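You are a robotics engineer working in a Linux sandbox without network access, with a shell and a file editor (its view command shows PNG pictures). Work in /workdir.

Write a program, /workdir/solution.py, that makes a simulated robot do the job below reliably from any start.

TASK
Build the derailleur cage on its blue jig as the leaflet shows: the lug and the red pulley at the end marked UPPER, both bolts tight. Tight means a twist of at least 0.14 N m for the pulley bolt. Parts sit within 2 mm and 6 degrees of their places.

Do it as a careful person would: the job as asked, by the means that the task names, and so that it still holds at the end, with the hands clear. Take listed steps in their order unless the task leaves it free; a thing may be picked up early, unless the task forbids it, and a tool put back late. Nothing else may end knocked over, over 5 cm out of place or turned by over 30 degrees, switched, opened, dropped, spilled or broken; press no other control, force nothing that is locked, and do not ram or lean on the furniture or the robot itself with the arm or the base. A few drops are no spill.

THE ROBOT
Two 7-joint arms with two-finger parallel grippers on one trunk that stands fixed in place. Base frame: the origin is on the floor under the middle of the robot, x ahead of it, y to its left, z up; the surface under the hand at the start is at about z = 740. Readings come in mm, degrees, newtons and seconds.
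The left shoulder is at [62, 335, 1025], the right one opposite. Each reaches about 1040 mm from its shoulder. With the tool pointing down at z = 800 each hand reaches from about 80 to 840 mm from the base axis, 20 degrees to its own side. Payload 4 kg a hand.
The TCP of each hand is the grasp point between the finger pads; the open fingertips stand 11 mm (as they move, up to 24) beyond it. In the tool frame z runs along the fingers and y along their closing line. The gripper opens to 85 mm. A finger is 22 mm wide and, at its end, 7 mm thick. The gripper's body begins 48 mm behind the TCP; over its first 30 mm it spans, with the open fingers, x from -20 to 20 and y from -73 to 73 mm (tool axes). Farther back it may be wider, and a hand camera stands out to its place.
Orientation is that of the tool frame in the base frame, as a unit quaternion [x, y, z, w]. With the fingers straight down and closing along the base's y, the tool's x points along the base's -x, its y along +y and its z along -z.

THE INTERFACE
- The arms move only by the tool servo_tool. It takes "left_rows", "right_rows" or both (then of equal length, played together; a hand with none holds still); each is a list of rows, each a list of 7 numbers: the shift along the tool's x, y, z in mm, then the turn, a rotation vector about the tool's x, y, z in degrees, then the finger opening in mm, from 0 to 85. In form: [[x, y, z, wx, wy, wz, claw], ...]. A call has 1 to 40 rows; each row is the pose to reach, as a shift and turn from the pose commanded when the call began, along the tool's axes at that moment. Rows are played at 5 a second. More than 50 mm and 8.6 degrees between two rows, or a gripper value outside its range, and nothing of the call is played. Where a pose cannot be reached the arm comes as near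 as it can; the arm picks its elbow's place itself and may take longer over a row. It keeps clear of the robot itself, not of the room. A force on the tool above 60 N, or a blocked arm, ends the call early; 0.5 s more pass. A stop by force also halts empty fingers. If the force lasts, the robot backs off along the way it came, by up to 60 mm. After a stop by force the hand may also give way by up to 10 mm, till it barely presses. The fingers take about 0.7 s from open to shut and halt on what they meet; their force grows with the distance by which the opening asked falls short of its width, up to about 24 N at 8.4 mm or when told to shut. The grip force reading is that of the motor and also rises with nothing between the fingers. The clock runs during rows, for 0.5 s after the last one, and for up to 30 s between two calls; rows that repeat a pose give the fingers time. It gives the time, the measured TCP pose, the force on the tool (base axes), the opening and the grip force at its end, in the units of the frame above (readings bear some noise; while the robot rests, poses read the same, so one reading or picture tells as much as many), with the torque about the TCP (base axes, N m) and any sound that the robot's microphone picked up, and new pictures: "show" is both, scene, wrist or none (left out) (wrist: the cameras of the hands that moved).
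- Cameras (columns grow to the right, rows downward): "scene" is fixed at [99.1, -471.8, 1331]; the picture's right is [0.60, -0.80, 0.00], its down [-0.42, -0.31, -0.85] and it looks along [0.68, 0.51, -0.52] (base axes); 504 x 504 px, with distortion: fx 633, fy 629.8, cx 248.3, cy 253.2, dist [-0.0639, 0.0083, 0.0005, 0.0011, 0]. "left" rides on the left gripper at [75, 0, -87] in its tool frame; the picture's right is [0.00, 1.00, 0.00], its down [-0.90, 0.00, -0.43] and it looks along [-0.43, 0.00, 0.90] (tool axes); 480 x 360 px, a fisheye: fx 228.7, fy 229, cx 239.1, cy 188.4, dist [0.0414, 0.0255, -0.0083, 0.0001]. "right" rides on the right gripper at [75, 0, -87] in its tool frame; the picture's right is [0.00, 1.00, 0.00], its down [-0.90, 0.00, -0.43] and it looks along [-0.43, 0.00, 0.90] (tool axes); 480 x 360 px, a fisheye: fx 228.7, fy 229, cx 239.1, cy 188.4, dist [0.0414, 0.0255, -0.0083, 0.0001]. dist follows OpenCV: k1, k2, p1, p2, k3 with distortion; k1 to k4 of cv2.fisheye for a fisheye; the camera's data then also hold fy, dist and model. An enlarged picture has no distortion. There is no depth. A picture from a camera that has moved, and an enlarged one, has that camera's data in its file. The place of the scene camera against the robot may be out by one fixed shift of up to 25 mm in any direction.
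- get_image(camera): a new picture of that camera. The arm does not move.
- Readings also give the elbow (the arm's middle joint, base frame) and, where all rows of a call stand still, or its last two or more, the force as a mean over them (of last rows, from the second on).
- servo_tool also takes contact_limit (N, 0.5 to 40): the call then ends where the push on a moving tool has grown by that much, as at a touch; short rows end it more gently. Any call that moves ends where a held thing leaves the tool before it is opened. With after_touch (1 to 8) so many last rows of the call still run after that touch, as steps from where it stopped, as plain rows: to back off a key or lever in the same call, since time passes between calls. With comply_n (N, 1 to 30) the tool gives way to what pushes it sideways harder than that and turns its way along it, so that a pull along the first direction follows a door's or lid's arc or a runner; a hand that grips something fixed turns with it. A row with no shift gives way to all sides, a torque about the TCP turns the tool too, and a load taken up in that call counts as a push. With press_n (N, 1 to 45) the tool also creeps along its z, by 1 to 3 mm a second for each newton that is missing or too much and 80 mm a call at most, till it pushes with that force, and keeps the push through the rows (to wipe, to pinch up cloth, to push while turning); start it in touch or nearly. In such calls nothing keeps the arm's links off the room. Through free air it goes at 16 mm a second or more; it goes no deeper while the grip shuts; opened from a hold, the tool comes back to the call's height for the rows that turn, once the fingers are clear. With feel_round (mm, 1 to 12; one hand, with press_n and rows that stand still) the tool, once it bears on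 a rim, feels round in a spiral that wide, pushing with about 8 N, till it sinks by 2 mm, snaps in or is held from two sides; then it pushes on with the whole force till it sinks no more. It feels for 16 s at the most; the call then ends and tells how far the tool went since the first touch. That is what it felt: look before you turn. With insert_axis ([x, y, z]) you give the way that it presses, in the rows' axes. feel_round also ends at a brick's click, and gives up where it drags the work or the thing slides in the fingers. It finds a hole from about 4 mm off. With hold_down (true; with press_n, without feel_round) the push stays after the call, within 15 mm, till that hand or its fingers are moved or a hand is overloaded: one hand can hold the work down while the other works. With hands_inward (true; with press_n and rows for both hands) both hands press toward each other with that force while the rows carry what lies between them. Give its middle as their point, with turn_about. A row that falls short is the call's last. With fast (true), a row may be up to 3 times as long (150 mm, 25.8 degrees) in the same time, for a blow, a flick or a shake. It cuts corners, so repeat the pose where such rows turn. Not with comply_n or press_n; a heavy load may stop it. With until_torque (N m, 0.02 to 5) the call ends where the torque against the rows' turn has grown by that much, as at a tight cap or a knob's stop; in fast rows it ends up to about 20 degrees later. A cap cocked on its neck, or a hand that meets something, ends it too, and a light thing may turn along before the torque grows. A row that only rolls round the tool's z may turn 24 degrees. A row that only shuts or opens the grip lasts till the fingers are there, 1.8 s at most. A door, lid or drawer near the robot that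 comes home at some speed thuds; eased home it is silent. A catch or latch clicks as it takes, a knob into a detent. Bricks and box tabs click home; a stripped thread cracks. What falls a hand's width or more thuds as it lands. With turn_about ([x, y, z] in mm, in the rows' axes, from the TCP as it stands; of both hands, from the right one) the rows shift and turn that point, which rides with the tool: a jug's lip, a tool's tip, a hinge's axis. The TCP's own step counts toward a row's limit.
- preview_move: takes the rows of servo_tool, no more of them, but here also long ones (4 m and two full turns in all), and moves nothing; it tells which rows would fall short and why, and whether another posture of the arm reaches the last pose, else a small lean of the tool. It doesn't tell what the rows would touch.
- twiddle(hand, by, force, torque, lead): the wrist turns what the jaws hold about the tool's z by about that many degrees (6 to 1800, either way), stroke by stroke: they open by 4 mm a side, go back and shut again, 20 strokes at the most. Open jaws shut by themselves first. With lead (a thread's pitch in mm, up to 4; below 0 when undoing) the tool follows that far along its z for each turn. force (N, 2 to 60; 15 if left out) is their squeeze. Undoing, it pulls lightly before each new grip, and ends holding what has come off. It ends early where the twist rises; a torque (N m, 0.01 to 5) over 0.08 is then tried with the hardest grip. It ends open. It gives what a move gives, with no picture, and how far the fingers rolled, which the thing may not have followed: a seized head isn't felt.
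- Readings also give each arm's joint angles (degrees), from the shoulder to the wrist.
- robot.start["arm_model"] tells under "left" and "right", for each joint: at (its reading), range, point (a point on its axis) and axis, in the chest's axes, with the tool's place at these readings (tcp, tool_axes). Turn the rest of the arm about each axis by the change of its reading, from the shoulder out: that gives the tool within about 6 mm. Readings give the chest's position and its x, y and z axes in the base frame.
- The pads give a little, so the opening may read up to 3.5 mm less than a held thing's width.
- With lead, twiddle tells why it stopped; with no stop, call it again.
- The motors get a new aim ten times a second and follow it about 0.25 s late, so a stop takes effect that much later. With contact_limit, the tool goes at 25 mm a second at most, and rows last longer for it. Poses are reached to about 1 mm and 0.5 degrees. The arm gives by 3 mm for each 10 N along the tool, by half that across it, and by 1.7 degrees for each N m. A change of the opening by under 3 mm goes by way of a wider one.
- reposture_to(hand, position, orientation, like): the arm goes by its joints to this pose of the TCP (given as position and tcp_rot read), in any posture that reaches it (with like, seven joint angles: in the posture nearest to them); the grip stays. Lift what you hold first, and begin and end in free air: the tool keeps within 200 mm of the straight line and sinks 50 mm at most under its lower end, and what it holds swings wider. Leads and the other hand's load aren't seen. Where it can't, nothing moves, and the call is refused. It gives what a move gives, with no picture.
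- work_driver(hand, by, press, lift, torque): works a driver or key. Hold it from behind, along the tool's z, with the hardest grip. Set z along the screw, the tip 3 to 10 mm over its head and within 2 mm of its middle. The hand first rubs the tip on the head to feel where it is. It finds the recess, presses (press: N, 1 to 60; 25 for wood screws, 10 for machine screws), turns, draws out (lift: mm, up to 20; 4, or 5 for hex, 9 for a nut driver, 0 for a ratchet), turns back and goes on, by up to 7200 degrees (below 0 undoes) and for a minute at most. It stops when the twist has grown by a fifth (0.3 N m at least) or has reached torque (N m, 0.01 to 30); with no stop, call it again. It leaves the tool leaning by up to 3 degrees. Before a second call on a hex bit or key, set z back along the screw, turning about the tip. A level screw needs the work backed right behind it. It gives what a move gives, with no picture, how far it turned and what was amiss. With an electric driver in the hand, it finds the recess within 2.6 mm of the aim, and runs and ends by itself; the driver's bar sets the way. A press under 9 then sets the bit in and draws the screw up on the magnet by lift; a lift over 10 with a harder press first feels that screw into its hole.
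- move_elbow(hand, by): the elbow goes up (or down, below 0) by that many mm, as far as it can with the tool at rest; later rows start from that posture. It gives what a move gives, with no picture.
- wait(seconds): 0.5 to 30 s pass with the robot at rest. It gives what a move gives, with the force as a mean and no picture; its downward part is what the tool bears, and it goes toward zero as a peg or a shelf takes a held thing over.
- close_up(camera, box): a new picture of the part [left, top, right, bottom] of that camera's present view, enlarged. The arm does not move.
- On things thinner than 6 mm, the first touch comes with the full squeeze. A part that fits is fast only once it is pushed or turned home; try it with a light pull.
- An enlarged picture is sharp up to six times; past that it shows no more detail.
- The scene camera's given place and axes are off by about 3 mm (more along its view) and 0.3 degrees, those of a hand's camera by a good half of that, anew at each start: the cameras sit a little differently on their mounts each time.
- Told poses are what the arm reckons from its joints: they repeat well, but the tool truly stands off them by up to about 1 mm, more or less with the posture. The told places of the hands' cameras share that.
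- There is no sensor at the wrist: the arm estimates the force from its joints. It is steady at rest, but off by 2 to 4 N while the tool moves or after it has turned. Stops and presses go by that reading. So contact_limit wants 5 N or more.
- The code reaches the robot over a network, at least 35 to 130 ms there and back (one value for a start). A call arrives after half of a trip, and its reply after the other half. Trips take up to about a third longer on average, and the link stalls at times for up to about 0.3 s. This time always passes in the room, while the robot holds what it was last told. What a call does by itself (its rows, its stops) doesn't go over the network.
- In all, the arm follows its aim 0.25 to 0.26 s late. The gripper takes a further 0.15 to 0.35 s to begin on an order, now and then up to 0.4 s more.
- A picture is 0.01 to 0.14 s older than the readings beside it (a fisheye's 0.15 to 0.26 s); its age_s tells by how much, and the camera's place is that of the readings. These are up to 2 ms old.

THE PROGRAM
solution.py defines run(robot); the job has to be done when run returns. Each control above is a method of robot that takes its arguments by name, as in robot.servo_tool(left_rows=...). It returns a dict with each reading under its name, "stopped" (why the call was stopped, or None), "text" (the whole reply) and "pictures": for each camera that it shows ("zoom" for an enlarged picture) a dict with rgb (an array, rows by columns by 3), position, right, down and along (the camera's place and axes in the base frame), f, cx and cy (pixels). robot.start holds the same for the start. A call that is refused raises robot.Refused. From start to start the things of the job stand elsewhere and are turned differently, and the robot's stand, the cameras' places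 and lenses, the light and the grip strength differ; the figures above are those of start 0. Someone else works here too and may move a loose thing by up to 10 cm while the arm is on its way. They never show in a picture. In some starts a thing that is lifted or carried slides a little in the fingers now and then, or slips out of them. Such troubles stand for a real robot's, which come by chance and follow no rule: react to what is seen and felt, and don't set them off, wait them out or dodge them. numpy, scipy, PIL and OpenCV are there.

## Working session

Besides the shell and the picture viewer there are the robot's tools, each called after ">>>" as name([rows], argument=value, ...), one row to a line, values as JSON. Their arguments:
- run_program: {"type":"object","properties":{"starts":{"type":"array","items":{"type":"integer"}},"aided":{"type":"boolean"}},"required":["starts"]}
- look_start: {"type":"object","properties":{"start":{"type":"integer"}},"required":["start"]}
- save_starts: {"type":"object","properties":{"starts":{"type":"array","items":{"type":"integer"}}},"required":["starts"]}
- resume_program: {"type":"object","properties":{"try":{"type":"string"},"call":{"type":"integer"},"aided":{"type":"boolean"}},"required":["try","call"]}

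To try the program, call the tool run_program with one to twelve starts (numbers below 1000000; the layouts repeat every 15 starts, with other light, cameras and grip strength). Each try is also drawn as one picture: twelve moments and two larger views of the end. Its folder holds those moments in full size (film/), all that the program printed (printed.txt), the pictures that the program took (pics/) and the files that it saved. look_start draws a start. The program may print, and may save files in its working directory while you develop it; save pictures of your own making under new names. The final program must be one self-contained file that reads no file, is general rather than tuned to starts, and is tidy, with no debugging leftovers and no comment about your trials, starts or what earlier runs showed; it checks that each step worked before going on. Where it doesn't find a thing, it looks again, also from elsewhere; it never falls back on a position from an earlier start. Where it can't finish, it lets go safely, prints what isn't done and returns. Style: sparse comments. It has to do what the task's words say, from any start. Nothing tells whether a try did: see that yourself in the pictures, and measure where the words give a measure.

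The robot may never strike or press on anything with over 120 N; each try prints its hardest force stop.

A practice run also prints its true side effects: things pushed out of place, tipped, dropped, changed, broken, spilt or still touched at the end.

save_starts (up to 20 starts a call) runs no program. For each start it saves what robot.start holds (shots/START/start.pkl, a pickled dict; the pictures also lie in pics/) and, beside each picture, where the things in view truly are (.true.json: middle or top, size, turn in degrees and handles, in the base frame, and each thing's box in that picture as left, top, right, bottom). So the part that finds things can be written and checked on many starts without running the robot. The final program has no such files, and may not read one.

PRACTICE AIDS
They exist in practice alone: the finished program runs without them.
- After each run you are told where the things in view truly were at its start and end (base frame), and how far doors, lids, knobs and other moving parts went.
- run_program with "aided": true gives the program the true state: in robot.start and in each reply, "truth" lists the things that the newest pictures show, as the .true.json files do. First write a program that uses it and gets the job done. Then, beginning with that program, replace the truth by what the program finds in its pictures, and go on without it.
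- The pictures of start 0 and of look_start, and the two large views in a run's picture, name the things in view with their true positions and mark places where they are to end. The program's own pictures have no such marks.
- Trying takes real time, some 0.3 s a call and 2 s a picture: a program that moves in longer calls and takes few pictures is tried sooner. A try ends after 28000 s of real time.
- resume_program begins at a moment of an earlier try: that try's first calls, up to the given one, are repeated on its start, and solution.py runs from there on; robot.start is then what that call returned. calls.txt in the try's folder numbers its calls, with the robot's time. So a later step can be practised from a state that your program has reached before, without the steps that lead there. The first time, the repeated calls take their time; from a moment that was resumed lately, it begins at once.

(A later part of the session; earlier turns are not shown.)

```bash
cd /workdir; cat src/f_find.py src/g_plan.py
```

```text
# ---------------------------------------------------------------- finding the parts

SEARCH_LEVEL, LIKELY, SURE = TABLE + 16, .52, .65


def upright(kind, R):
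    """Of the attitudes that look alike, the one with the part's axis up."""
    return R @ rot(180 * EX) if R[2, 2] < 0 and kind not in (BOLT, OUTER) else R


def levelled(R):
    return rot(heading(R[:, 0] + np.cross(R[:, 1], EZ)) * EZ)


def fit_part(views, kind, pose, spread):
    pixel = 1 / min(view.scale(pose.p) for view in views)
    reaches = np.maximum((1.2, .7, .4, .25), pixel * vec(4, 3, 2, 2))
    return fit_pose(colour_sights(views), kind.outline, pose, spread, reaches)[0]


def agreement(views, kind, pose, span=.6):
    return float(np.mean([slide_search(view, kind.outline, [pose], span, kind.contrast)[0][0] for view in views]))


def settled(bench, kind, pose):
    """Puts a measured pose down on the surface next to it."""
    hull = pose(kind.hull)
    lowest = hull[hull[:, 2].argmin()]
    rise = min((height - lowest[2] for height in (TABLE, bench.floor_at(lowest), bench.floor_at(pose.p),
                                                  TABLE + TRAY_REST)), key=abs)
    return pose.shifted(rise * EZ) if abs(rise) < 3 else pose


def stable(bench, kind, pose):
    """Whether something bears the part; a tilted one needs that on both sides."""
    hull = pose(np.vstack([kind.hull, kind.hull * (.5, .5, 1)]))
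    borne = hull[clearance(bench.solids(loose=False), hull) < 2.5]
    if len(borne) == 0 or not 7 < tilt_of(pose.axis) < 75:
        return len(borne) > 0
    return np.ptp(borne[:, 2]) > 5 and borne[:, 2].min() < TABLE + TRAY_TOP + 2


def matches(views, kind, poses, span):
    """Scores and places at which each of these poses fits both pictures best."""
    found = []
    for (score, pose), (other_score, other) in zip(*(slide_search(view, kind.outline, poses, span, kind.contrast)
                                                     for view in views)):
        point, miss = crossing([view.pose.p for view in views], [pose.p, other.p])
        found.append((score + other_score - .2 * max(miss - .7, 0), Pose(point, pose.R)))
    return found


def triangulate(bench, views, kind, guess, span):
    """How well the part fits two pictures, and its pose."""
    attitudes = kind.resting + kind.leaning
    if kind.is_plate:
        attitudes = [rot((guess.yaw + turn) * EZ) @ R for R in attitudes if abs(R[0, 0]) > .9999
                     for turn in np.arange(-6, 7)]
    guesses = matches(views, kind, [Pose(guess.p, R) for R in attitudes], span)
    fits = []
    for flat in (True, False):
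        ranked = sorted((guess for guess in guesses if (abs(guess[1].axis[2]) > .999) == flat), key=lambda g: -g[0])
        for _, guess in ranked[:2 if flat else 3]:
            pose = fit_part(views, kind, guess, (3, 3, 3, *[.01 if flat else 15] * 2, 5))
            pose.R = upright(kind, pose.R)
            if flat or 7 < tilt_of(pose.axis) < 173:
                score, pose = agreement(views, kind, pose), settled(bench, kind, pose)
                fits.append((score - .04 * (not flat) - .15 * (not stable(bench, kind, pose)), pose))
    return best_of(fits)


def central(views, point):
    return min(views, key=lambda view: abs(view.project(point) - view.size / 2).max())


def large_hints(view, kind):
    attitudes = kind.resting + kind.leaning[:len(kind.leaning) // 2]
    hits = sightings(view, kind.outline, attitudes, SEARCH_LEVEL, kind.reach / 45, kind.contrast, .22)
    return sorted(hits, key=lambda hit: -hit[0])[:12]


def small_hints(spots, kind):
    """Spots of about the part's size, and the ends of larger ones, where it may touch something else."""
    hints = []
    for spot in spots:
        pose, (long, short) = rectangle(spot)
        spare = long - kind.width / 2
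        if -.15 * kind.width - 1 < spare < 12 and short > .12 * kind.width:
            for shift in (0, -spare, spare) if spare > 2.5 else (0,):
                place = at_height(pose(shift * EX), SEARCH_LEVEL)
                hints.append((short / long - abs(spare) / 3, Pose(place - kind.solids[0].half[2] * EZ)))
    return hints


def paired(bench, eyes, hints):
    """Where hints from two stations meet, the likeliest first."""
    places = []
    for score, pose in hints[0]:
        for other_score, other in hints[1]:
            if gap(pose.p, other.p) < 25:
                place, miss = crossing(eyes, [pose.p, other.p])
                if miss < 2.5 and -8 < place[2] - bench.floor_at(place) < 55:
                    places.append((score + other_score - .1 * miss, Pose(place, pose.R)))
    return [pose for _, pose in sorted(places, key=lambda entry: -entry[0])]


def inventory(bench, stations, wanted, mistaken):
    """The loose parts in the pictures from two stations: of each a wide picture, then enlarged ones."""
    spots = [[spot for view in views[1:] for spot in bright_spots(view, SEARCH_LEVEL)] for views in stations]
    others = [*bench.fitted.values(), *(part for part in bench.loose if part.kind not in wanted)]
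    known = bench.screws + [solid for part in others for solid in part.solids]
    found = []
    for kind, count in wanted.items():
        hints = [large_hints(views[0], kind) if kind.is_large else small_hints(seen, kind)
                 for views, seen in zip(stations, spots)]
        wrong = [part.pose.p for part in mistaken if part.kind is kind]
        tried = [place for place in wrong if sum(gap(place, other) < 3 for other in wrong) > 1]
        for guess in paired(bench, [views[0].pose.p for views in stations], hints):
            if count == 0 or len(tried) > 15:
                break
            if (any(gap(guess.p, place) < 3 for place in tried) or clearance(bench.fixed, guess.p) < -6
                    or clearance(known, guess.p + np.outer(np.arange(-3, 12), EZ)).min() < .5):
                continue
            tried.append(guess.p)
            views = [views[0] if kind.is_large else central(views[1:], guess.p) for views in stations]
            score, pose = triangulate(bench, views, kind, guess, 3 + kind.reach / 20)
            note('   seen', kind.name, pose.p, tilt_of(pose.axis), pose.yaw, score)  #D
            if score > LIKELY and clearance(bench.fixed + known, pose.p) > 0:
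                found.append((score, Part(kind, pose)))
                if score > SURE:
                    known, count = known + found[-1][1].solids, count - 1
    parts = []
    for _, part in sorted(found, key=lambda entry: -entry[0] - .2 * entry[1].kind.is_large):
        apart = all(clearance(other.solids, at_height(part.pose.p, other.pose.p[2])) > 0 for other in parts)
        if apart and sum(other.kind is part.kind for other in parts) < wanted[part.kind]:
            parts.append(part)
    return parts


# ---------------------------------------------------------------- choosing grips and routes

UPPER_ARM, FOREARM, WRIST, FULL_REACH = 420., 315., 309.5, 727.
LEANS, OFFSETS = (-35, -30, -20, -10, 0, 5, 10, 15, 20, 25, 30, 40, 50, 58), (0, -4, 4, -7.5, 7.5, -9.2, 9.2)
HOVER = 30.


def strain(arm, pose):
    """How awkward a pose is for the arm with its elbow up; infinite where it is out of reach."""
    way = pose.p - WRIST * pose.axis - arm.shoulder
    reach = norm(way)
    if not 300 < reach < FULL_REACH:
        return np.inf
    dip = np.degrees(np.arccos((reach ** 2 + FOREARM ** 2 - UPPER_ARM ** 2) / (2 * reach * FOREARM)))
    wrist = (rot(heading(way) * EZ) @ rot((tilt_of(way / reach) + dip) * EY)).T @ pose.R
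    roll, bend, twist = abs(heading(wrist[:, 2])), tilt_of(wrist[:, 2]), abs(heading(wrist[2]))
    if roll > 135 or not 13 < bend < 112 or twist > 148 or abs(arm.yaw_of(pose.R)) > 170:
        return np.inf
    excesses = (reach - 600) / 400, (reach - 705) / 25, (25 - bend) / 10, (roll - 70) / 60, (twist - 115) / 30
    return twist / 300 + np.maximum(excesses, 0).sum()


def within_reach(arm, pose):
    way = pose.p - WRIST * pose.axis - arm.shoulder
    excess = norm(way[:2]) - np.sqrt(max((FULL_REACH - 1) ** 2 - way[2] ** 2, 0))
    return pose.shifted(-max(excess, 0) * level(heading(way)))


def grid(*axes):
    return np.stack(np.meshgrid(*axes), -1).reshape(-1, len(axes)).astype(float)


def mirrored(points):
    return np.vstack([points, points * np.r_[1, -1, np.ones(points.shape[1] - 2)]])


def tip_points(opening, width):
    across = np.linspace(-11, 11, 7)
    return mirrored(np.vstack([grid(across, width / 2 + 1.5, tip_length(width)),
                               grid(across, opening / 2 + vec(2, 7), tip_length(opening))]))


@lru_cache(None)
def hand_points(opening):
    """Rows of a point on the hand behind the fingertips and the room that it wants."""
    half, tip = opening / 2, tip_length(opening)
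    fingers = [grid((-11, 0, 11), (half + 2, half + 6 + back / 3), tip - back, 1.5 + back / 6) for back in (7, 15, 26)]
    return mirrored(np.vstack([
        *fingers, grid((-16, 16), (half + 5, half + 24), tip - 40, 8), grid((-20, 20), (25, half + 36), -36, 12),
        grid((-21, 21), (12, 36, half / 2 + 52), -58, 14), grid((50, 78, 105), (0, 24), (-74, -102, -130), 14),
        grid((-38, 0, 38), (15, 44), (-85, -120, -170, -230, -300), 14), grid(-65, (0, 28), (-110, -150), 14),
        grid(85, (15, 45), (-160, -210), 14)]))


def freedom(solids, poses, points):
    """The least share of its wanted room that a point has in any of these poses."""
    return (clearance(solids, [pose(points[:, :3]) for pose in poses]) / points[:, 3]).min()


def crowding(share):
    return 6 * max(1 - share, 0) ** 2 if share > .3 else np.inf


def hidden(solids, hand, point):
    sight = point + np.outer(np.arange(8, 130, 6), unit(hand(CAMERA_MOUNT.p) - point))
    return clearance(solids, sight).min() < 2.5


def way_out(grasp):
    """Upward, as far as the open fingers allow."""
    return unit(EZ - grasp.R[2, 1] * grasp.R[:, 1])


def cheapest(options, surcharge):
    """The least total of (cost, option) pairs, working out surcharges only while they can still win."""
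    best = np.inf, None
    for cost, option in sorted(options, key=lambda entry: entry[0]):
        if cost >= best[0]:
            break
        extra, result = surcharge(*option)
        if cost + extra < best[0]:
            best = cost + extra, result
    return best


Plan = namedtuple('Plan', 'arm grasp drop opening shallow')


def plan_transfer(bench, arms, part, frames, target, yaws, under):
    """The cheapest grip that takes one of the frames on the part to upright at the target, and its cost.

    The fingers close along the frame's y. `yaws` gives for each frame the yaws that it may end at."""
    kind = part.kind
    solids, least = bench.solids(without=part), .4 - .4 * kind.solids[0].half[2]
    at_part, at_target = ([s for s in solids if s.distance(p) < 260] for p in (part.pose.p, target))

    def grip(lean, offset):
        sin, cos = level(lean)[1::-1]
        depth = min((under - 11 * abs(sin) - offset * sin) / cos, 5 + kind.is_large)
        bite = depth - 7 * abs(sin) * (kind.teeth > 0)
        return Pose(-tool_axes(0, lean) @ (offset, 0, tip_length(kind.width) - depth), tool_axes(0, lean)), bite

    def tightness(near, pose, opening):
        tips = clearance(near, pose(tip_points(opening, kind.width)) + 2.2 * EZ).min() / 2.4
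        return crowding(min(tips, freedom(near, [pose, pose.shifted(HOVER * way_out(pose))], hand_points(opening))))

    @lru_cache(None)
    def drop(arm, lean, offset, ends):
        poses = [Pose(target, rot(yaw * EZ)) @ grips[lean, offset][0] for yaw in ends]
        return cheapest([(strain(arm, pose.shifted(HOVER * EZ)), [pose]) for pose in poses],
                        lambda pose: (tightness(at_target, pose, kind.width + 5), pose))

    def pick(arm, lean, offset, frame, ends, opening):
        cost, end = drop(arm, lean, offset, ends)
        if end is None:
            return cost, None
        grasp, bite = Pose(part.pose.p, frame) @ grips[lean, offset][0], grips[lean, offset][1]
        backs = np.arange(0, bite - least, .3)
        tips = grasp(tip_points(opening, kind.width)) - backs[:, None, None] * grasp.axis
        free = backs[clearance(at_part, tips, 3.).min(1) > .2]
        if len(free) == 0:
            return np.inf, None
        grasp, bite = grasp.shifted(-free[0] * grasp.axis), bite - free[0]
        cost += tightness(at_part, grasp, opening) + 2 * hidden(at_part, grasp.shifted(HOVER * EZ), part.pose.p)
        cost += sum(norm(old.p - grasp.p) < 20 and norm(old.R - grasp.R) < .5 for old in bench.failed_grasps)
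        shallow = free[0] > 0 and bite < 1.5
        # The flat ends of the fingers ride over a thin part on the floor; only their lower corners get hold of it.
        if shallow and kind is SHIELD:
            cost += 4 * (offset * grasp.R[2, 0] > -1.5) + 2 * (abs(offset) < 9) + 2 * (abs(grasp.R[2, 0]) > .45)
        return cost + .5 * min(free[0], max(2.5 - bite, 0)), Plan(arm, grasp, end, opening, shallow)

    grips = {(lean, offset): grip(lean, offset) for lean in LEANS for offset in OFFSETS[:1 if kind.is_large else None]}
    options = []
    for arm, (frame, ends), lean in product(arms, zip(frames, yaws), LEANS):
        hover = (Pose(part.pose.p, frame) @ grips[lean, 0][0]).shifted(HOVER * EZ)
        slant = tilt_of(-hover.axis)
        cost = strain(arm, hover) if slant < 63 else np.inf
        cost += abs(lean - 12) / 40 + max(slant - 25, 0) / 40 + 2 * abs(hover.R[2, 1]) + .4 * arm.parked
        cost += min(norm(hover.R - arm.aim.R), .3)
        for offset, spare in product(OFFSETS, (8, 4)):
            bite = grips.get((lean, offset), (None, least))[1]
            if bite > least:
                options.append((cost + (offset / 10) ** 2 + .5 * max(2.5 - bite, 0) + .6 * (spare < 8),
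                                (arm, lean, offset, frame, ends, kind.width + spare)))
    return cheapest(options, pick)


def grip_yaws(kind):
    if kind.is_plate:
        return 0, 180
    return tuple(np.arange(90, 450, 180 / kind.teeth if kind.teeth else 15))


def plan_fitting(bench, arms, part, seat):
    kind, yaws = part.kind, grip_yaws(part.kind)
    if kind is INNER:
        yaws = sorted(yaws, key=lambda yaw: abs(wrap(part.pose.yaw + yaw - seat.yaw)))
    ends = [tuple(seat.yaw + vec(*([yaw] if kind is OUTER else yaws))) for yaw in yaws]
    return plan_transfer(bench, arms, part, [part.pose.R @ rot(yaw * EZ) for yaw in yaws], seat.p, ends, kind.under)


def plan_laying(bench, arms, part):
    """Takes an awkward part to a free spot, where it falls flat; a bolt with its tip away from the robot."""
    kind, tilt = part.kind, tilt_of(part.pose.axis)
    frames = [levelled(part.pose.R) @ rot(yaw * EZ) for yaw in grip_yaws(kind)]
    if kind is BOLT and tilt > 150:
        frames = [frame @ rot(turn * EY) for frame in frames for turn in (58, -58)]
    elif not kind.is_plate and tilt > 10:
        frames = [rot((heading(part.pose.axis) + yaw) * EZ) for yaw in (0, 180)]
    ends = [((135, -135) if part.pose.axis @ frame[:, 0] > .1 else (45, -45)) if kind is BOLT else (-90, -45, 0, 45, 90)
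            for frame in frames]
    height = part.pose.p[2] - part.bottom + 7
    return plan_transfer(bench, arms, part, frames, bench.free_spot() + height * EZ, ends, height - .3)


def side_look(bench, arm, hover, point, sideways=0):
    """A second pose, near the hover pose, from which the camera sees the point."""
    yaw, solids = arm.yaw_of(hover.R), bench.solids()
    options = []
    for rank, turn in enumerate((90, -90, 180, 0) if sideways else (180, 130, -130, 90, -90, 0)):
        for rise in (25, 70):
            pose = within_reach(arm, hover.shifted(rise * EZ + (sideways or 55) * level(yaw + turn)))
            options.append((strain(arm, pose) + .3 * rank + rise / 50 - gap(pose.p, hover.p) / 20, [pose]))

    def surcharge(pose):
        room = min(freedom(solids, [pose], hand_points(30.)), clearance(solids, pose(tip_points(30, 0))).min() / 12)
        return crowding(room) + 3 * hidden(solids, pose, point + 2 * EZ), pose
    return cheapest(options, surcharge)[1] or within_reach(arm, hover.shifted(70 * EZ))


def route(bench, arm, goal, opening, load):
    """Up, across at the lowest clear height, and down."""
    hand, solids = hand_points(round(opening)), bench.solids()
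    outer = np.vstack([tip_points(opening, 0), *load])
    points = np.vstack([hand, np.c_[outer, np.full(len(outer), 2.)]])
    far = gap(arm.aim.p, goal.p) > 90
    wide = np.c_[points[:, :3], np.maximum(points[:, 3], 14 if far else 5)]
    options = []
    for rise, back in product(np.arange(0, 280, 20), (0, 50)):
        height = max(arm.aim.p[2], goal.p[2], (TABLE + 85) * far) + rise
        corners = [Pose(at_height(end.p - back * unit(end.p - arm.shoulder), height), end.R) for end in (arm.aim, goal)]
        poses = [within_reach(arm, pose) for pose in arm.path(corners + [goal], 12)]
        across = [pose for pose in poses if pose.p[2] > height - .1]
        share = min(freedom(solids, poses, points), freedom(solids, across, wide))
        options.append((share, [within_reach(arm, pose) for pose in arm.path(corners + [goal], 30)[:-1]] + [goal]))
        if share > min(1., freedom(solids, [arm.aim, goal], points)) - .1:
            break
    return best_of(options)[1]
```

```bash
cd /workdir; cat src/h_cell.py src/i_fit.py
```

```text
# ---------------------------------------------------------------- moving about and looking around

STATIONS = (((-70, 15), (-70, -125)), ((-130, 70), (-20, -60)), ((0, 60), (-140, -90)))


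class Cell:
    """The robot at its bench."""

    def __init__(self, robot):
        self.arms = [Arm(robot, name) for name in ('left', 'right')]
        self.bench = None
        self.missing = {OUTER: 1, INNER: 1, PURPLE: 1, RED: 1, SHIELD: 4, BUSH: 2, BOLT: 2}
        self.last_seen, self.mistaken, self.stowing_yaw = {}, [], 0.

    def other(self, arm):
        return self.arms[arm is self.arms[0]]

    def travel(self, arm, goal, claw=None, alone=True):
        if alone:
            self.park(self.other(arm))
        claw = arm.claw if claw is None else claw
        load = [arm.held.pose(arm.held.kind.hull[::3])] if arm.held else []
        poses = route(self.bench, arm, goal, max(claw, arm.opening), load)
        arm.parked = False
        if claw > arm.claw + 12 and arm.aim.p[2] < TABLE + 110:
            arm.move(*poses[:len(poses) // 2 + 1])
            poses = poses[len(poses) // 2:]
        if not arm.move(*poses, claw=claw, settle=2) and not arm.move(goal, settle=2, contact_limit=12):
            raise Trouble(f'the {arm.name} hand did not get where it was sent')

    def park(self, arm):
        if not arm.parked:
            self.travel(arm, Pose((400, 360 * arm.side, 1000), tool_axes(0)), alone=False)
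            arm.parked = True

    def find_bench(self):
        for arm in self.arms:
            arm.calibrate()
        for x, y, lean in ((520, 200, 30), (560, 150, 22), (480, 260, 28)):
            views = []
            for arm in self.arms:
                arm.move(Pose((x, y * arm.side, 1010), tool_axes(0, lean)), settle=2)
                if not arm.calibrated:
                    arm.calibrate()
                views.append(arm.look())
            keep('bench', views=views)  #D
            self.bench = recognise_bench(views)
            if self.bench:
                return
        raise Trouble('the jig and its trays are not in sight')

    def survey(self, centre, kinds, variant=0):
        """Looks from two stations for parts of these kinds around a place."""
        bench, centre = self.bench, at_height(centre, TABLE + 10)
        arm = min(self.arms, key=lambda arm: gap(arm.shoulder, centre) + 40 * arm.parked)
        small = not all(kind.is_large for kind in kinds)
        stations = []
        for x, y in STATIONS[variant % len(STATIONS)]:
            poses = [Pose(centre + (x, y * arm.side, 290) - R @ CAMERA_MOUNT.p, R)
                     for R in (tool_axes(0, lean) for lean in (25, 15, 5))]
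            poses = [within_reach(arm, pose) for pose in poses]
            self.travel(arm, min(poses, key=lambda pose: max(strain(arm, pose), 2)), WIDE_OPEN)
            tiles = grid((-115, 0, 115), (-115, 0, 115), 0) if small else []
            stations.append([arm.zoom(centre, 170 if small else 140)] + [arm.zoom(centre + tile, 75) for tile in tiles])
        bench.loose = [part for part in bench.loose if part.kind not in kinds or gap(part.pose.p, centre) > 200]
        keep('survey', stations=stations, kinds=[k.name for k in kinds], centre=centre)  #D
        for part in inventory(bench, stations, {kind: self.missing[kind] for kind in kinds}, self.mistaken):
            bench.loose = [old for old in bench.loose if gap(old.pose.p, part.pose.p) > 5] + [part]
            judge('found', part)  #D
        return [views[0] for views in stations]

    def take_stock(self):
        bench = self.bench
        views = self.survey(bench.plate_tray.p, [INNER, OUTER], 1)
        bench.plate_tray = fit_slab(views, tray_outline, bench.plate_tray)
        views = self.survey(bench.parts_tray((30, 15, 0)), [PURPLE, RED, SHIELD, BUSH, BOLT])
        bench.parts_tray = fit_slab(views, tray_outline, bench.parts_tray)
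        bench.place_fixtures()

    def find(self, kind):
        """The loose parts of a kind; where none is known, it looks until it has one."""
        bench = self.bench
        home = bench.plate_tray if kind.is_plate else bench.parts_tray
        places = [self.last_seen.get(kind, home((60, 15, 0))), bench.jig((0, -50, 0)), home((-130, 30, 0)),
                  home((0, 130 * np.sign(home.p[1] - bench.jig.p[1]), 0)), bench.jig((110, 150, 0)),
                  2 * bench.jig.p - home.p]
        for variant, place in product((1, 2), places):
            if any(part.kind is kind for part in bench.loose):
                break
            self.survey(place, [kind], variant)
        return [part for part in bench.loose if part.kind is kind]

    def inspect(self, arm, poses, kind, guess, claw=None):
        """The part's pose, from two poses of the hand; None where it is not there."""
        views = []
        for pose in poses:
            self.travel(arm, pose, claw)
            views.append(arm.zoom(guess.p, kind.reach + 12))
        score, pose = triangulate(self.bench, views, kind, guess, 7)
        note('inspect', kind.name, pose.p - guess.p, tilt_of(pose.axis), score)  #D
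        keep('inspect', views=views, kind=kind.name, guess=guess, fit=pose, score=score)  #D
        return pose if score > LIKELY - .07 else None

    def measure(self, arm, outline, guess, radius, spots=((0, 0, 0),), floor=5.):
        """The pose of something level, from enlarged pictures of some spots on it."""
        views = [arm.zoom(guess(spot), radius) for spot in spots]
        shifts = [slide_search(view, outline, [guess], 5, floor)[0] for view in views]
        pose = guess.shifted(np.mean([found.p - guess.p for _, found in shifts], 0))
        pose, share = fit_pose(colour_sights(views), outline, pose, (3, 3, .01, .01, .01, 2), (1.6, 1., .5, .3, .25))
        note('measure', pose.p, pose.p - guess.p, pose.yaw, np.array([s for s, _ in shifts]), share)  #D
        keep('measure', views=views, outline=outline.__name__, guess=guess, fit=pose)  #D
        return pose if best_of(shifts)[0] > .4 else None


# ---------------------------------------------------------------- fitting one part

# Heights above the middle of the outer plate: where the part sits, first bears on a rim, and is let go.
Step = namedtuple('Step', 'kind end seat rim release')
UPPER, LOWER = 1, -1
STEPS = [Step(OUTER, 0, 0, 7.5, 0),
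         Step(SHIELD, UPPER, 2.35, 13.35, 5.5), Step(SHIELD, LOWER, 2.35, 13.35, 5.5),
         Step(BUSH, UPPER, 5.7, 15, 7.6), Step(BUSH, LOWER, 5.7, 15, 7.6),
         Step(RED, UPPER, 5.7, 10.7, 5.2), Step(PURPLE, LOWER, 5.7, 10.7, 5.2),
         Step(SHIELD, UPPER, 9, 13.35, 9.4), Step(SHIELD, LOWER, 9, 13.35, 9.4),
         Step(INNER, 0, 11.4, 14, 10.6),
         Step(BOLT, UPPER, 20.5, 24.5, 20.3), Step(BOLT, LOWER, 20.5, 24.5, 20.3)]


def describe(step):
    return step.kind.name + {UPPER: ' at UPPER', LOWER: ' at LOWER', 0: ''}[step.end]


def spiral(pitch, yaw):
    """The middle twice, then two rings around it."""
    rings = [(1, (0, 180, 60, 240, 120, 300)), (1.9, (0, 180, 30, 210, 330, 150, 60, 240, 300, 120, 90, 270))]
    return [0 * EZ] * 2 + [pitch * radius * level(yaw + turn) for radius, turns in rings for turn in turns]


def holds(arm, kind):
    return max(kind.width - 3.6, arm.claw + 1.1) < arm.opening < kind.width + 2


def lose(cell, kind, place, why):
    cell.last_seen[kind] = place
    raise Trouble(f'the {kind.name} {why}')


def check_hold(cell, arm):
    held = arm.held
    if not holds(arm, held.kind):
        arm.held = None
        lose(cell, held.kind, (cell.last_seen[held.kind] + arm.pose.p) / 2, 'is no longer in the fingers')
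    cell.last_seen[held.kind] = arm.pose(held.pose.p)


def choose(cell, parts, seat):
    """The handiest of these parts, its plan, and whether that leads straight to the seat."""
    plans = [(*plan_fitting(cell.bench, cell.arms, part, seat), part) for part in parts]
    direct = min(cost for cost, _, _ in plans) < 12
    if not direct:
        plans = [(*plan_laying(cell.bench, cell.arms, part), part) for part in parts]
    cost, plan, part = min(plans, key=lambda entry: entry[0])
    if plan is None:
        cell.bench.loose = [other for other in cell.bench.loose if other not in parts]
        lose(cell, part.kind, part.pose.p, 'lies where the fingers cannot take it')
    note('plan', part.kind.name, part.pose.p, direct, cost, show_plan(plan, part))  #D
    return part, plan, direct


def approach(cell, kind, seat):
    """Brings an open hand over a part and makes sure of how that lies."""
    parts = cell.find(kind)
    if not parts:
        raise Stuck(f'no {kind.name} was found')
    part, plan, direct = choose(cell, parts, seat)
    for _ in range(3):
        arm, hover = plan.arm, plan.grasp.shifted(HOVER * way_out(plan.grasp))
        beside = side_look(cell.bench, arm, hover, part.pose.p, 110 if kind is BOLT else 65 * kind.is_plate)
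        pose = cell.inspect(arm, [beside, hover], kind, part.pose, plan.opening)
        if pose is None:
            cell.bench.loose.remove(part)
            cell.mistaken.append(part)
            lose(cell, kind, part.pose.p, 'is not where it was seen')
        part.pose = pose
        judge('pre', part)  #D
        part, plan, direct = choose(cell, [part], seat)
        if plan.arm is arm and norm(plan.grasp.R - hover.R) < .45:
            return part, plan, direct
    raise Trouble(f'the {kind.name} looks different from each side')


def pick(cell, part, plan):
    arm, kind, out = plan.arm, part.kind, way_out(plan.grasp)
    arm.move(plan.grasp.shifted(20 * out), claw=plan.opening)
    for _ in range(2):
        if arm.move(plan.grasp, step=3, contact_limit=8):
            break
    arrived, held = (arm.pose.p - plan.grasp.p) @ out < 1.8, arm.pose.inverse() @ part.pose
    if arrived and plan.shallow:
        arm.move(plan.grasp.shifted(-4.2 * EZ), step=2, pressing=True)
        arm.grip(*kind.width + vec(4, .8, -3, -3), *[0] * (kind is not SHIELD))
    elif arrived:
        arm.grip(0, 0)
    note('gripped', arm.opening, arm.force, arm.pose.p - plan.grasp.p, held.p)  #D
    if not holds(arm, kind):
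        cell.bench.failed_grasps.append(plan.grasp)
        arm.grip(plan.opening, plan.opening)
        arm.shift(HOVER * out, step=10)
        raise Trouble(f'the fingers missed the {kind.name}')
    cell.bench.loose.remove(part)
    cell.last_seen[kind] = part.pose.p
    arm.held = Part(kind, Pose(held.p * (1, 0, 1), held.R))
    arm.shift(HOVER * EZ, step=7)
    check_hold(cell, arm)


def look_in_hand(cell, arm):
    """Measures anew how the part sits in the fingers."""
    check_hold(cell, arm)
    kind, held = arm.held.kind, arm.held.pose
    view = arm.zoom(arm.pose(held.p), kind.reach + 10)
    pivots = (0, 0) if kind.is_large else (0, 0, -15, 15, -30, 30, -50, 50)
    found = slide_search(view, kind.outline, [view.hand @ Pose(held.p, rot(a * EY) @ held.R) for a in pivots], 6, kind.contrast)
    score, pose = best_of([(score - .08 * (a != 0), pose) for a, (score, pose) in zip(pivots, found)])
    pose = fit_part([view], kind, pose, (4, 4, .3, 2, 2, 3) if kind.is_large else (4, 4, .05, .3, .3, 3))
    score = agreement([view], kind, pose)
    note('in hand', (view.hand.inverse() @ pose).p, (view.hand.inverse() @ pose).p - held.p, tilt_of(pose.axis), score)  #D
    keep('hand', views=[view], kind=kind.name, guess=view.hand @ held, fit=pose, score=score)  #D
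    judge('hand', Part(kind, pose))  #D
    if score > .35:
        arm.held.pose = view.hand.inverse() @ pose


def let_go(cell, arm):
    """Opens the fingers and draws them off the part; gives the part as it was left."""
    part, arm.held = Part(arm.held.kind, arm.load), None
    arm.grip(*[part.kind.width + 5] * 3)
    arm.shift(HOVER * way_out(arm.aim), step=8)
    cell.last_seen[part.kind] = part.pose.p
    return part


def lay_down(cell, arm, R):
    held = arm.held
    pose = Pose(cell.bench.free_spot() - R @ held.pose.p, R)
    lowest = pose(np.vstack([held.pose(held.kind.hull), tip_points(held.kind.width, 0)]))[:, 2].min()
    pose = pose.shifted((TABLE - lowest) * EZ)
    cell.travel(arm, pose.shifted(20 * EZ))
    check_hold(cell, arm)
    arm.move(pose, step=3, contact_limit=8, pressing=True)
    part = let_go(cell, arm)
    cell.survey(part.pose.p, [part.kind])


def locate_seat(cell, arm, step, hover):
    """Looks at the pins or posts that the held part goes onto."""
    bench, rise = cell.bench, (JIG_SEAT + 1.5) * EZ
    base, posts = bench.jig.shifted(rise), dict.fromkeys([step.end] if step.end else [LOWER, UPPER])
    for lift, sideways in ((0, 65 * step.kind.is_plate), (30, 90), (60, 0)):
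        cell.travel(arm, side_look(bench, arm, hover.shifted(lift * EZ), base((step.end * POST_X, 0, POST_TOP)), sideways))
        check_hold(cell, arm)
        if step.kind is OUTER:
            jig = cell.measure(arm, jig_top_outline, bench.jig, 22, [(x, 0, JIG_SEAT) for x in (0, -POST_X, POST_X)])
            if jig:
                bench.jig = jig
                bench.place_fixtures()
                return jig.shifted(rise)
            continue
        for end in posts:
            posts[end] = posts[end] or cell.measure(arm, post_mouth, Pose(base((end * POST_X, 0, POST_TOP))), 13)
        if all(posts.values()):
            yaw = base.yaw if step.end else heading(posts[UPPER].p - posts[LOWER].p)
            return Pose(np.mean([post.p for post in posts.values()], 0) - POST_TOP * EZ, rot(yaw * EZ))
    raise Trouble(f'the place for the {describe(step)} is not in sight')


def righted(arm, base):
    """The attitude of the hand in which its part is level, and a plate in line with the base."""
    part = arm.aim @ arm.held.pose
    if arm.held.kind.is_plate:
        return rot((part.yaw + wrap(base.yaw - part.yaw, 180)) * EZ) @ arm.held.pose.R.T
    return rot(unit(np.cross(part.axis, EZ)) * tilt_of(part.axis)) @ arm.aim.R


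def lower_onto(cell, arm, step, base):
    """Lowers the held part; where it bears on a rim, it tries again a little to the side."""
    def at(height, offset=0):
        return Pose(base.p + height * EZ + offset - R @ arm.held.pose.p, R)
    R, kind = arm.aim.R, step.kind
    clear = max(step.rim, POST_TOP + kind.foot) + 5
    cell.travel(arm, at(clear + 3))
    for count, offset in enumerate(spiral(.9 if kind is BOLT else 1.3, arm.yaw)):
        if count % 6 == 1 or count == 0:
            if count:
                arm.move(at(clear), step=4, settle=2)
            look_in_hand(cell, arm)
            R = righted(arm, base)
            if norm(R - arm.aim.R) > .3:
                raise Trouble(f'the {kind.name} has turned in the fingers')
        arm.move(at(step.rim + 2.5, offset), step=4, contact_limit=10)
        arm.move(at(step.release, offset), step=1.3, contact_limit=7, pressing=True)
        height = arm.load.p[2] - base.p[2]
        note('lowered', count, arm.load.p - base.p, step[2:], arm.force, arm.opening)  #D
        if height < step.rim - min(2., (step.rim - step.seat) / 2):
            return
        check_hold(cell, arm)
        arm.shift(3 * EZ, step=3)
    arm.move(at(clear), step=4)
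    raise Trouble(f'the {describe(step)} does not go on')


def confirm(cell, arm, step, base):
    """Lets go and checks from two sides that the part has reached its seat."""
    part, seat = let_go(cell, arm), base.p + step.seat * EZ
    beside = side_look(cell.bench, arm, arm.aim, seat, 65 * step.kind.is_plate)
    pose = cell.inspect(arm, [arm.aim, beside], HEAD if step.kind is BOLT else step.kind, Pose(seat, part.pose.R))
    if pose is None:
        lose(cell, step.kind, seat, 'is not on its seat')
    part.pose = pose
    judge('seated', part)  #D
    if gap(pose.p, seat) > 2 or abs(pose.p[2] - seat[2]) > 2.4 or tilt_of(pose.axis) > 15:
        cell.bench.loose.append(part)
        raise Trouble(f'the {describe(step)} does not sit right')
    cell.bench.fitted[step.kind, step.end] = Part(step.kind, Pose(seat, levelled(pose.R)))
    cell.missing[step.kind] -= 1


def fit(cell, step):
    seat = cell.bench.jig @ Pose((step.end * POST_X, 0, JIG_SEAT + 1.5 + max(step.release, step.seat)))
    for _ in range(12):
        try:
            for arm in cell.arms:
                if arm.held:
                    lay_down(cell, arm, tool_axes(arm.yaw, 0))
            part, plan, direct = approach(cell, step.kind, seat.shifted(EZ * (1.5 if step.kind is BOLT else .5)))
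            pick(cell, part, plan)
            if not direct:
                lay_down(cell, plan.arm, plan.drop.R)
                continue
            base = locate_seat(cell, plan.arm, step, plan.drop.shifted(HOVER * EZ))
            lower_onto(cell, plan.arm, step, base)
            return confirm(cell, plan.arm, step, base)
        except Trouble as trouble:
            print(f'Setback: {trouble}.')
    raise Stuck(f'the {describe(step)} could not be fitted')
```

```bash
cd /workdir; cat src/k_bolts.py src/l_main.py src/z_debug.py; cat sm.sh lg.sh; cat dev/none.py; nproc; free -g
```

```text
# ---------------------------------------------------------------- screwing the bolts in

PITCH, HEAD_HOME = .8, JIG_SEAT + 17.3
HANDLE_GRIP, TURN_STEP, TIGHT = 90., 5., .22


def finger_stroke(arm, head, yaw):
    """Turns the head clockwise by two thirds of a turn, and comes back with open fingers."""
    rows = [(turn, 0, 16) for turn in range(24, 121, 24)] + [(120, 0, 0)] * 2
    rows += [(turn, .8, 0) for turn in range(120, -121, -24)] + [(-120, .8, 16)] * 2
    rows += [(turn, 0, 16) for turn in range(-120, 1, 24)]
    grasp = head + (tip_length(BOLT.width) - 1) * EZ
    arm.move(Pose(grasp, tool_axes(yaw)), claw=16, step=4, contact_limit=10)
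    poses = [Pose(arm.aim.p - sink * EZ, arm.aim.R @ rot(-.998 * turn * EZ)) for turn, sink, _ in rows]
    if arm.play(poses, [claw for _, _, claw in rows])['stopped']:
        arm.grip(16, 16)
        raise Trouble('the fingers met something while turning the bolt')


def run_in(cell, end):
    """Spins a bolt down with the fingers until its head is seen to be on the plate."""
    bench, bolt, home = cell.bench, cell.bench.fitted[BOLT, end], TABLE + HEAD_HOME
    arm = min(cell.arms, key=lambda arm: gap(arm.shoulder, bolt.pose.p) + 8 * arm.parked)
    yaw = heading(bolt.pose.p - arm.shoulder)
    for attempt in range(5):
        hover = within_reach(arm, Pose(bolt.pose.p + (tip_length(BOLT.width) + HOVER) * EZ, tool_axes(yaw)))
        try:
            head = cell.inspect(arm, [side_look(bench, arm, hover, bolt.pose.p), hover], HEAD, bolt.pose, 16)
            if head is None or gap(head.p, bolt.pose.p) > 5:
                raise Trouble('the head of the bolt is not in sight')
            judge('head', Part(BOLT, head))  #D
            if attempt and head.p[2] < home + 2.3:
                bolt.pose.p[2] = home
                return
            for stroke in range(11):
                sunk = min(stroke * PITCH * 2 / 3, bolt.pose.p[2] - home)
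                finger_stroke(arm, at_height(head.p, bolt.pose.p[2] - sunk), yaw)
        except Trouble as trouble:
            print(f'Setback: {trouble}.')
        arm.move(hover, step=8)
    raise Stuck('a bolt does not run into its thread')


def driver_grip(lean):
    """The driver's pose in the hand."""
    R = tool_axes(0, lean).T
    return Pose(5 * EZ - HANDLE_GRIP * R[:, 2], R)


def hand_for(held, tip, yaw):
    """The pose of the hand that stands the driver upright on this point."""
    R = tool_axes(yaw, heading((held.p[2] - 5, -held.p[0])))
    return Pose(tip - R @ held.p, R)


def sweep(bench, arm, held, tip, lift):
    """The longest run of yaws, clockwise, at which the hand can hold the driver on this point."""
    solids, runs = bench.fixed, [[]]
    for yaw in heading(tip - arm.shoulder) - np.arange(-65, 66, TURN_STEP):
        pose = hand_for(held, tip, yaw)
        if strain(arm, pose) + strain(arm, pose.shifted(lift * EZ)) < np.inf and freedom(solids, [pose], hand_points(45)) > 1:
            runs[-1].append(yaw)
        else:
            runs.append([])
    return max(runs, key=len)


def take_driver(cell):
    """Draws the driver with the arm and the lean that can turn it furthest."""
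    bench, mouth = cell.bench, cell.bench.tube_mouth
    options = []
    for arm, lean in product(cell.arms, range(8, 37, 4)):
        held = driver_grip(lean)
        yaws = sweep(bench, arm, held, mouth - TUBE_DEPTH * EZ, TUBE_DEPTH + 15)
        steps = min(len(sweep(bench, arm, held, bench.fitted[BOLT, end].pose.p, 18)) for end in (UPPER, LOWER))
        if yaws:
            merit = min(steps, 23) + min(len(yaws), 13) - lean / 10 - gap(arm.shoulder, mouth) / 50
            options.append((merit, arm, held, yaws[len(yaws) // 4:][:7]))
    if not options:
        raise Stuck('the driver is out of reach')
    _, arm, held, yaws = best_of(options)
    note('driver', arm.name, held.p, yaws[0], best_of(options)[0])  #D
    over = within_reach(arm, hand_for(held, mouth + 40 * EZ, yaws[0]))
    cell.travel(arm, over, 46)
    if arm.move(hand_for(held, mouth - TUBE_DEPTH * EZ, yaws[0]), step=8, contact_limit=12):
        arm.grip(0, 0)
    if not holds(arm, DRIVER):
        arm.grip(46, 46)
        arm.move(over, step=10)
        raise Trouble('the fingers missed the driver')
    arm.held, bench.driver = Part(DRIVER, held), []
    cell.last_seen[DRIVER], cell.stowing_yaw = mouth, yaws[-1]
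    arm.shift((TUBE_DEPTH + 15) * EZ, step=6)
    check_hold(cell, arm)
    return arm


def sight_bit(arm, watcher, z, span):
    """Corrects where the tip is in the hand from the other hand's picture, given the tip's height."""
    guess = Pose(at_height(arm.load.p, z))
    view = watcher.zoom(guess.p, 20)
    score, pose = slide_search(view, bit_outline, [guess], span)[0]
    pose = fit_pose([(view, -smooth(view.rgb.mean(2), .8))], bit_outline, pose, (5, 5, .01, 2, 2, .01))[0]
    note('bit', pose.p - guess.p, score)  #D
    keep('bit', views=[view], outline='bit_outline', fit=pose, score=score)  #D
    if score < .45:
        raise Trouble('the tip of the driver is not in sight')
    arm.held.pose.p += (pose.p - guess.p) @ arm.pose.R
    return pose.p


def set_bit(arm, watcher, socket, yaw):
    """Stands the bit on the middle of the head; gives the point that the tip has to be sent to for that."""
    for attempt in range(4):
        spot = at_height(arm.aim(arm.held.pose.p) + socket - arm.load.p, socket[2])
        if attempt:
            arm.shift(5 * EZ, step=2)
        arm.move(hand_for(arm.held.pose, spot + 3 * EZ, yaw), step=3, pressing=True)
        arm.shift(-14 * EZ, step=1, contact_limit=7, pressing=True)
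        judge_bolts(arm, socket)  #D
        if attempt and arm.load.p[2] < socket[2] - 2.2 or gap(sight_bit(arm, watcher, socket[2], 5), socket) < .8:
            break
    return arm.aim(arm.held.pose.p)


def twist_home(arm, spot, yaws):
    """Turns clockwise until the handle slips in the fingers, then eases off; gives the twist reached.

    The reading scatters from move to move, so several are compared, with and without the load."""
    def twist_at(yaw):
        arm.move(hand_for(arm.held.pose, at_height(spot, arm.load.p[2] - 3), yaw), pressing=True, settle=1)
        judge_bolts(arm, spot, round(yaw), arm.torque[2])  #D
        return arm.torque[2]
    twists = []
    for yaw in yaws[1:-1]:
        twists.append(twist_at(yaw))
        if len(twists) > 7 and np.mean(twists[-3:]) > np.mean(twists[:-3]) + .27:
            break
    gains = [twist_at(yaw - turn) - twist_at(yaw - turn + 14) for turn in range(2, 8)]
    twist_at(yaw + 15)
    twist_at(yaw + 10)
    note('twist', np.array(twists), np.array(gains), np.mean(gains))  #D
    return float(np.mean(gains))


def draw_bit(arm, watcher, spot, pulley):
    """Draws the bit out with a waggle, and makes sure that the cage has stayed on the jig."""
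    bottom, yaw = at_height(spot, arm.load.p[2]), arm.yaw
    for swing in (4, 7, 10, 7, 10, 13):
        poses = [hand_for(arm.held.pose, bottom + rise * EZ + (.5 + swing / 15) * level(70 * k) * (rise < 5),
                          yaw + swing * level(90 * k)[1]) for k, rise in enumerate(np.linspace(-1, 5.5, 13))]
        arm.play(poses + poses[-1:], [0.] * 14, pressing=True)
        if arm.load.p[2] < bottom[2] + 4.7:
            arm.shift((bottom[2] + 5.5 - arm.load.p[2]) * EZ, step=1.5, settle=1)
        view = watcher.zoom(pulley.pose.p, 40)
        seen = best_of(slide_search(view, pulley.kind.outline, [Pose(pulley.pose.p, R) for R in pulley.kind.resting], 8))[1]
        note('drawn', arm.load.p - bottom, seen.p - pulley.pose.p)  #D
        judge_bolts(arm, spot)  #D
        if gap(seen.p, view.pose.p) < gap(pulley.pose.p, view.pose.p) + 1.8:
            arm.shift(4 * EZ, step=2, settle=1)
            return
        arm.shift(-6.5 * EZ, step=1, contact_limit=9, pressing=True)
    raise Stuck('the bit is jammed in a bolt')


def tighten(cell, end):
    """One hand works the driver while the camera of the other watches its tip."""
    arm = next((arm for arm in cell.arms if arm.held), None) or take_driver(cell)
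    watcher, top = cell.other(arm), cell.bench.fitted[BOLT, end].pose.p + 3 * EZ
    pulley = cell.bench.fitted[RED if end == UPPER else PURPLE, end]
    R = tool_axes(-15 * watcher.side, 20)
    stand = Pose(top + (0, 195 * watcher.side, 185) - R @ CAMERA_MOUNT.p, R)
    yaws = sweep(cell.bench, arm, arm.held.pose, top, 15)
    if len(yaws) < 14:
        raise Stuck('the driver cannot be turned over a bolt')
    cell.travel(arm, hand_for(arm.held.pose, top + 15 * EZ, yaws[0]))
    cell.travel(watcher, within_reach(watcher, stand), 0., alone=False)
    for offset in spiral(.7, 90)[:8]:
        socket = cell.measure(watcher, head_face, Pose(top), 20, floor=2.)
        if socket is None:
            raise Trouble('the head of the bolt is not in sight')
        pulley.pose.p[:2] = socket.p[:2]
        arm.move(*(hand_for(arm.held.pose, socket.p + lift * EZ, yaws[0]) for lift in (15, 5)),
                 step=6, contact_limit=9, settle=1)
        check_hold(cell, arm)
        sight_bit(arm, watcher, arm.load.p[2], 9)
        spot = set_bit(arm, watcher, socket.p + offset, yaws[0])
        twist = twist_home(arm, spot, yaws)
        draw_bit(arm, watcher, spot, pulley)
        sight_bit(arm, watcher, arm.load.p[2], 9)
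        arm.shift(9 * EZ)
        if twist > TIGHT:
            print(f'A bolt is tight, at about {twist:.2f} N m.')
            return
    raise Trouble('a bolt does not come tight')


def return_driver(cell):
    arm, mouth, yaw = next(arm for arm in cell.arms if arm.held), cell.bench.tube_mouth, cell.stowing_yaw
    cell.travel(arm, hand_for(arm.held.pose, mouth + 15 * EZ, yaw))
    for offset in spiral(2.2, yaw)[1:]:
        check_hold(cell, arm)
        arm.move(hand_for(arm.held.pose, mouth + offset + 6 * EZ, yaw), step=4)
        arm.shift(-22 * EZ, step=2, contact_limit=8, pressing=True)
        note('tube', offset, arm.load.p - mouth, arm.force)  #D
        if arm.load.p[2] < mouth[2] - 8:
            break
        arm.shift(6 * EZ, step=4)
    else:
        raise Trouble('the driver does not go into its holder')
    for _ in range(2):
        arm.shift((mouth[2] - TUBE_DEPTH - arm.aim(arm.held.pose.p)[2]) * EZ, step=3, contact_limit=10, pressing=True)
    note('tube end', arm.load.p - mouth, arm.force)  #D
    cell.bench.driver, arm.held = Part(DRIVER, Pose(mouth - TUBE_DEPTH * EZ)).solids, None
    arm.grip(46, 46)
    arm.move(arm.aim.shifted(55 * EZ), within_reach(arm, arm.aim.shifted(95 * EZ)), step=12)


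# ---------------------------------------------------------------- the job

def square_up(cell):
    """Checks that the cage lies on the jig; a light pinch straightens it where it has turned on its pins."""
    bench, plate = cell.bench, cell.bench.fitted[INNER, 0]
    seat = Pose(plate.pose.p, bench.jig.R)
    plan = choose(cell, [plate], seat)[1]
    arm, hover = plan.arm, plan.drop.shifted(HOVER * EZ)
    for attempt in range(3):
        pose = cell.inspect(arm, [side_look(bench, arm, hover, seat.p, 65), hover], INNER, seat, 30)
        if pose is None or norm(pose.p - seat.p) > 3.5 or tilt_of(pose.axis) > 6:
            raise Trouble('the cage is not seen to lie on its jig')
        judge('final', Part(INNER, pose))  #D
        if abs(wrap(pose.yaw - seat.yaw, 180)) < 1.2 + attempt / 2:
            return
        if arm.move(plan.drop.shifted(at_height(pose.p - seat.p, 0)), step=3, contact_limit=8):
            arm.grip(15, 15, 30, 30)
        arm.move(hover, step=8)
    raise Trouble('the cage lies askew on its jig')


def clear_hands(cell):
    for arm in cell.arms:
        if arm.held and arm.held.kind is DRIVER:
            return_driver(cell)
        elif arm.held:
            lay_down(cell, arm, tool_axes(arm.yaw))
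    for arm in sorted(cell.arms, key=lambda arm: -arm.aim.p[2]):
        cell.park(arm)


def jobs():
    yield 'finding the jig', Cell.find_bench
    yield 'finding the parts', Cell.take_stock
    for step in STEPS:
        yield f'fitting the {describe(step)}', fit, step
        if step.kind is BOLT:
            yield f'screwing in the {describe(step)}', run_in, step.end
    for step in STEPS[:-3:-1]:
        yield f'tightening the {describe(step)}', tighten, step.end
    yield 'putting the driver back', return_driver
    yield 'checking the cage', square_up


def succeeds(robot, action, *arguments):
    for _ in range(3):
        try:
            action(*arguments)
            return True
        except (Trouble, robot.Refused) as trouble:
            print(f'Setback: {trouble}.')
        except Stuck as stuck:
            print(f'Giving up: {stuck}.')
            break
    return False


def run(robot):
    robot = Counted(robot)  #D
    cell, waiting = Cell(robot), list(jobs())
    while waiting:
        name, action, *arguments = waiting[0]
        note('=====', name, _time.process_time())  #D
        if not succeeds(robot, action, cell, *arguments):
            break
        del waiting[0]
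    undone = [name for name, *_ in waiting]
    if not succeeds(robot, clear_hands, cell):
        undone.append('drawing the hands back')
    print('Not done: ' + '; '.join(undone) + '.' if undone else 'The cage is built and both bolts are tight.')
    quiet()  #D
import pickle as _pk, time as _time
np.set_printoptions(precision=2, suppress=True, linewidth=200)
_N = [0]; _LOG = []
def note(*a):
    print(f'[{_N[0]}]', *[round(x, 2) if isinstance(x, float) else x for x in a], flush=True)
def keep(tag, **data):
    with open('keep.pkl', 'ab') as f: _pk.dump((_N[0], tag, _plain(data)), f)
def _plain(x):
    if isinstance(x, Pose): return ('Pose', x.p, x.R)
    if isinstance(x, View): return ('View', {k: _plain(v) for k, v in x.__dict__.items() if not k.startswith('_')})
    if isinstance(x, dict): return {k: _plain(v) for k, v in x.items()}
    if isinstance(x, list): return [_plain(v) for v in x]
    return x
def _filled(r):
    st = dict(r.start); st['pictures'] = dict(st.get('pictures') or {})
    for c in ('left', 'right', 'scene'):
        if c not in st['pictures']: st['pictures'][c] = r.get_image(camera=c)['pictures'][c]; _N[0] += 1
    return st
class Counted:
    def __init__(s, r):
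        _ROBOT.append(s); s._r = r; s.start = _filled(r); s.Refused = r.Refused; s.truth = r.start.get('truth')
    def __getattr__(s, n):
        f = getattr(s._r, n)
        def call(**k):
            _N[0] += 1
            r = f(**k)
            if r.get('truth'): s.truth = r['truth']
            extra = [l for l in r['text'].split('\n') if not l.startswith(('time_s', 'left_', 'right_', 'chest', 'left joints', 'right joints')) and 'of its own' not in l and l.strip()]
            if extra and n not in ('preview_move', 'get_image'): note('  ' + n, ' | '.join(extra).replace('the force on the tool changed by as much as was asked; the commanded pose now lies on the row\'s line, as far along as the tool got', 'touch'))
            return r
        return call
def quiet(): print('.'+' '*2600+'.')

_ROBOT = []
_NM = {'dust shield': 'dust shield', 'pulley bush': 'bush', 'pulley bolt': 'bolt', 'upper pulley': 'red pulley', 'lower pulley': 'purple pulley', 'outer cage plate': 'outer plate', 'inner cage plate': 'inner plate', 'hex driver': 'driver'}
def judge(tag, part):
    T = [t for t in (_ROBOT[0].truth or []) if _NM.get(t['name']) == part.kind.name] if _ROBOT else []
    c = part.pose({'bolt': (0, 0, -4.5), 'outer plate': (4.4, -3, 5.5)}.get(part.kind.name, (0, 0, 0)))
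    if not T: return note('  ' + tag, part.kind.name, part.pose.p, round(tilt_of(part.pose.axis))) if tag == 'found' else None
    t = min(T, key=lambda t: norm(c - t['centre']))
    note('  T', tag, part.kind.name, t['centre'], 'err', np.round(c - t['centre'], 1), 'tilt', round(tilt_of(part.pose.axis)), t['tilt'], 'yaw', round(part.pose.yaw), t['yaw'])
def _yl(P): return round(Arm.yaw_of(P.R)), round(float(np.degrees(np.arcsin(P.R[2, 0]))))
def show_plan(plan, part): return f'{plan.arm.name} pick{_yl(plan.grasp)} drop{_yl(plan.drop)} local{np.round(plan.grasp.local(part.pose.p) - (0, 0, tip_length(part.kind.width)), 1)} open {plan.opening} {plan.shallow}'
def judge_bolts(arm, socket, *a):
    r = _ROBOT[0]; o = []
    if r.truth:
        r.get_image(camera='left' if arm.name == 'right' else 'right')
        o = [(t['name'][:3], int(t['yaw']), t['tilt'], int(t['foot_top_z'][0])) for t in r.truth if t['name'] in ('outer cage plate', 'hex driver') or t['name'] == 'pulley bolt' and gap(t['centre'], socket) < 9]
    note('  turn', *a, np.round(arm.pose(arm.held.pose.p) - socket, 1), arm.force, *o)
#!/bin/bash
# summary of runs
for d in runs/$1; do f=$d/printed.txt; echo "## $d $(tail -n1 $d/calls.txt)"; awk '{if(match($0,/^\[[0-9]+\]/))n=substr($0,1,RLENGTH); if($0~/=====/)s=$4" "$5" "$6" "$7" "$8; if($0~/Setback|Giving|Not done|is built|Traceback|Error|is tight|crack|thud|sound|heard|left the|leaves|out of reach|blocked/)print n, $0}' $f | sed 's/  */ /g' | cut -c1-${W:-130} | uniq -f1 -c | sed 's/^ *1 //; s/^ *//' | head -${H:-14}; done
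#!/bin/bash
# lg.sh RUNGLOB PATTERN [FROM] [TO]
for f in runs/$1/printed.txt; do echo "## $f"; awk -v a=${3:-0} -v b=${4:-99999} '{if(match($0,/^\[[0-9]+\]/))n=substr($0,2,RLENGTH-2)+0; if(n>=a&&n<=b)print}' $f | grep -E "$2" | sed 's/  */ /g; s/\.0,/,/g; s/\[ /[/g; s/servo_tool //; s/[,\x27]//g' | cut -c1-${W:-130}; done

2
               total        used        free      shared  buff/cache   available
Mem:               3           0           2           0           1           3
Swap:              0           0           0
```

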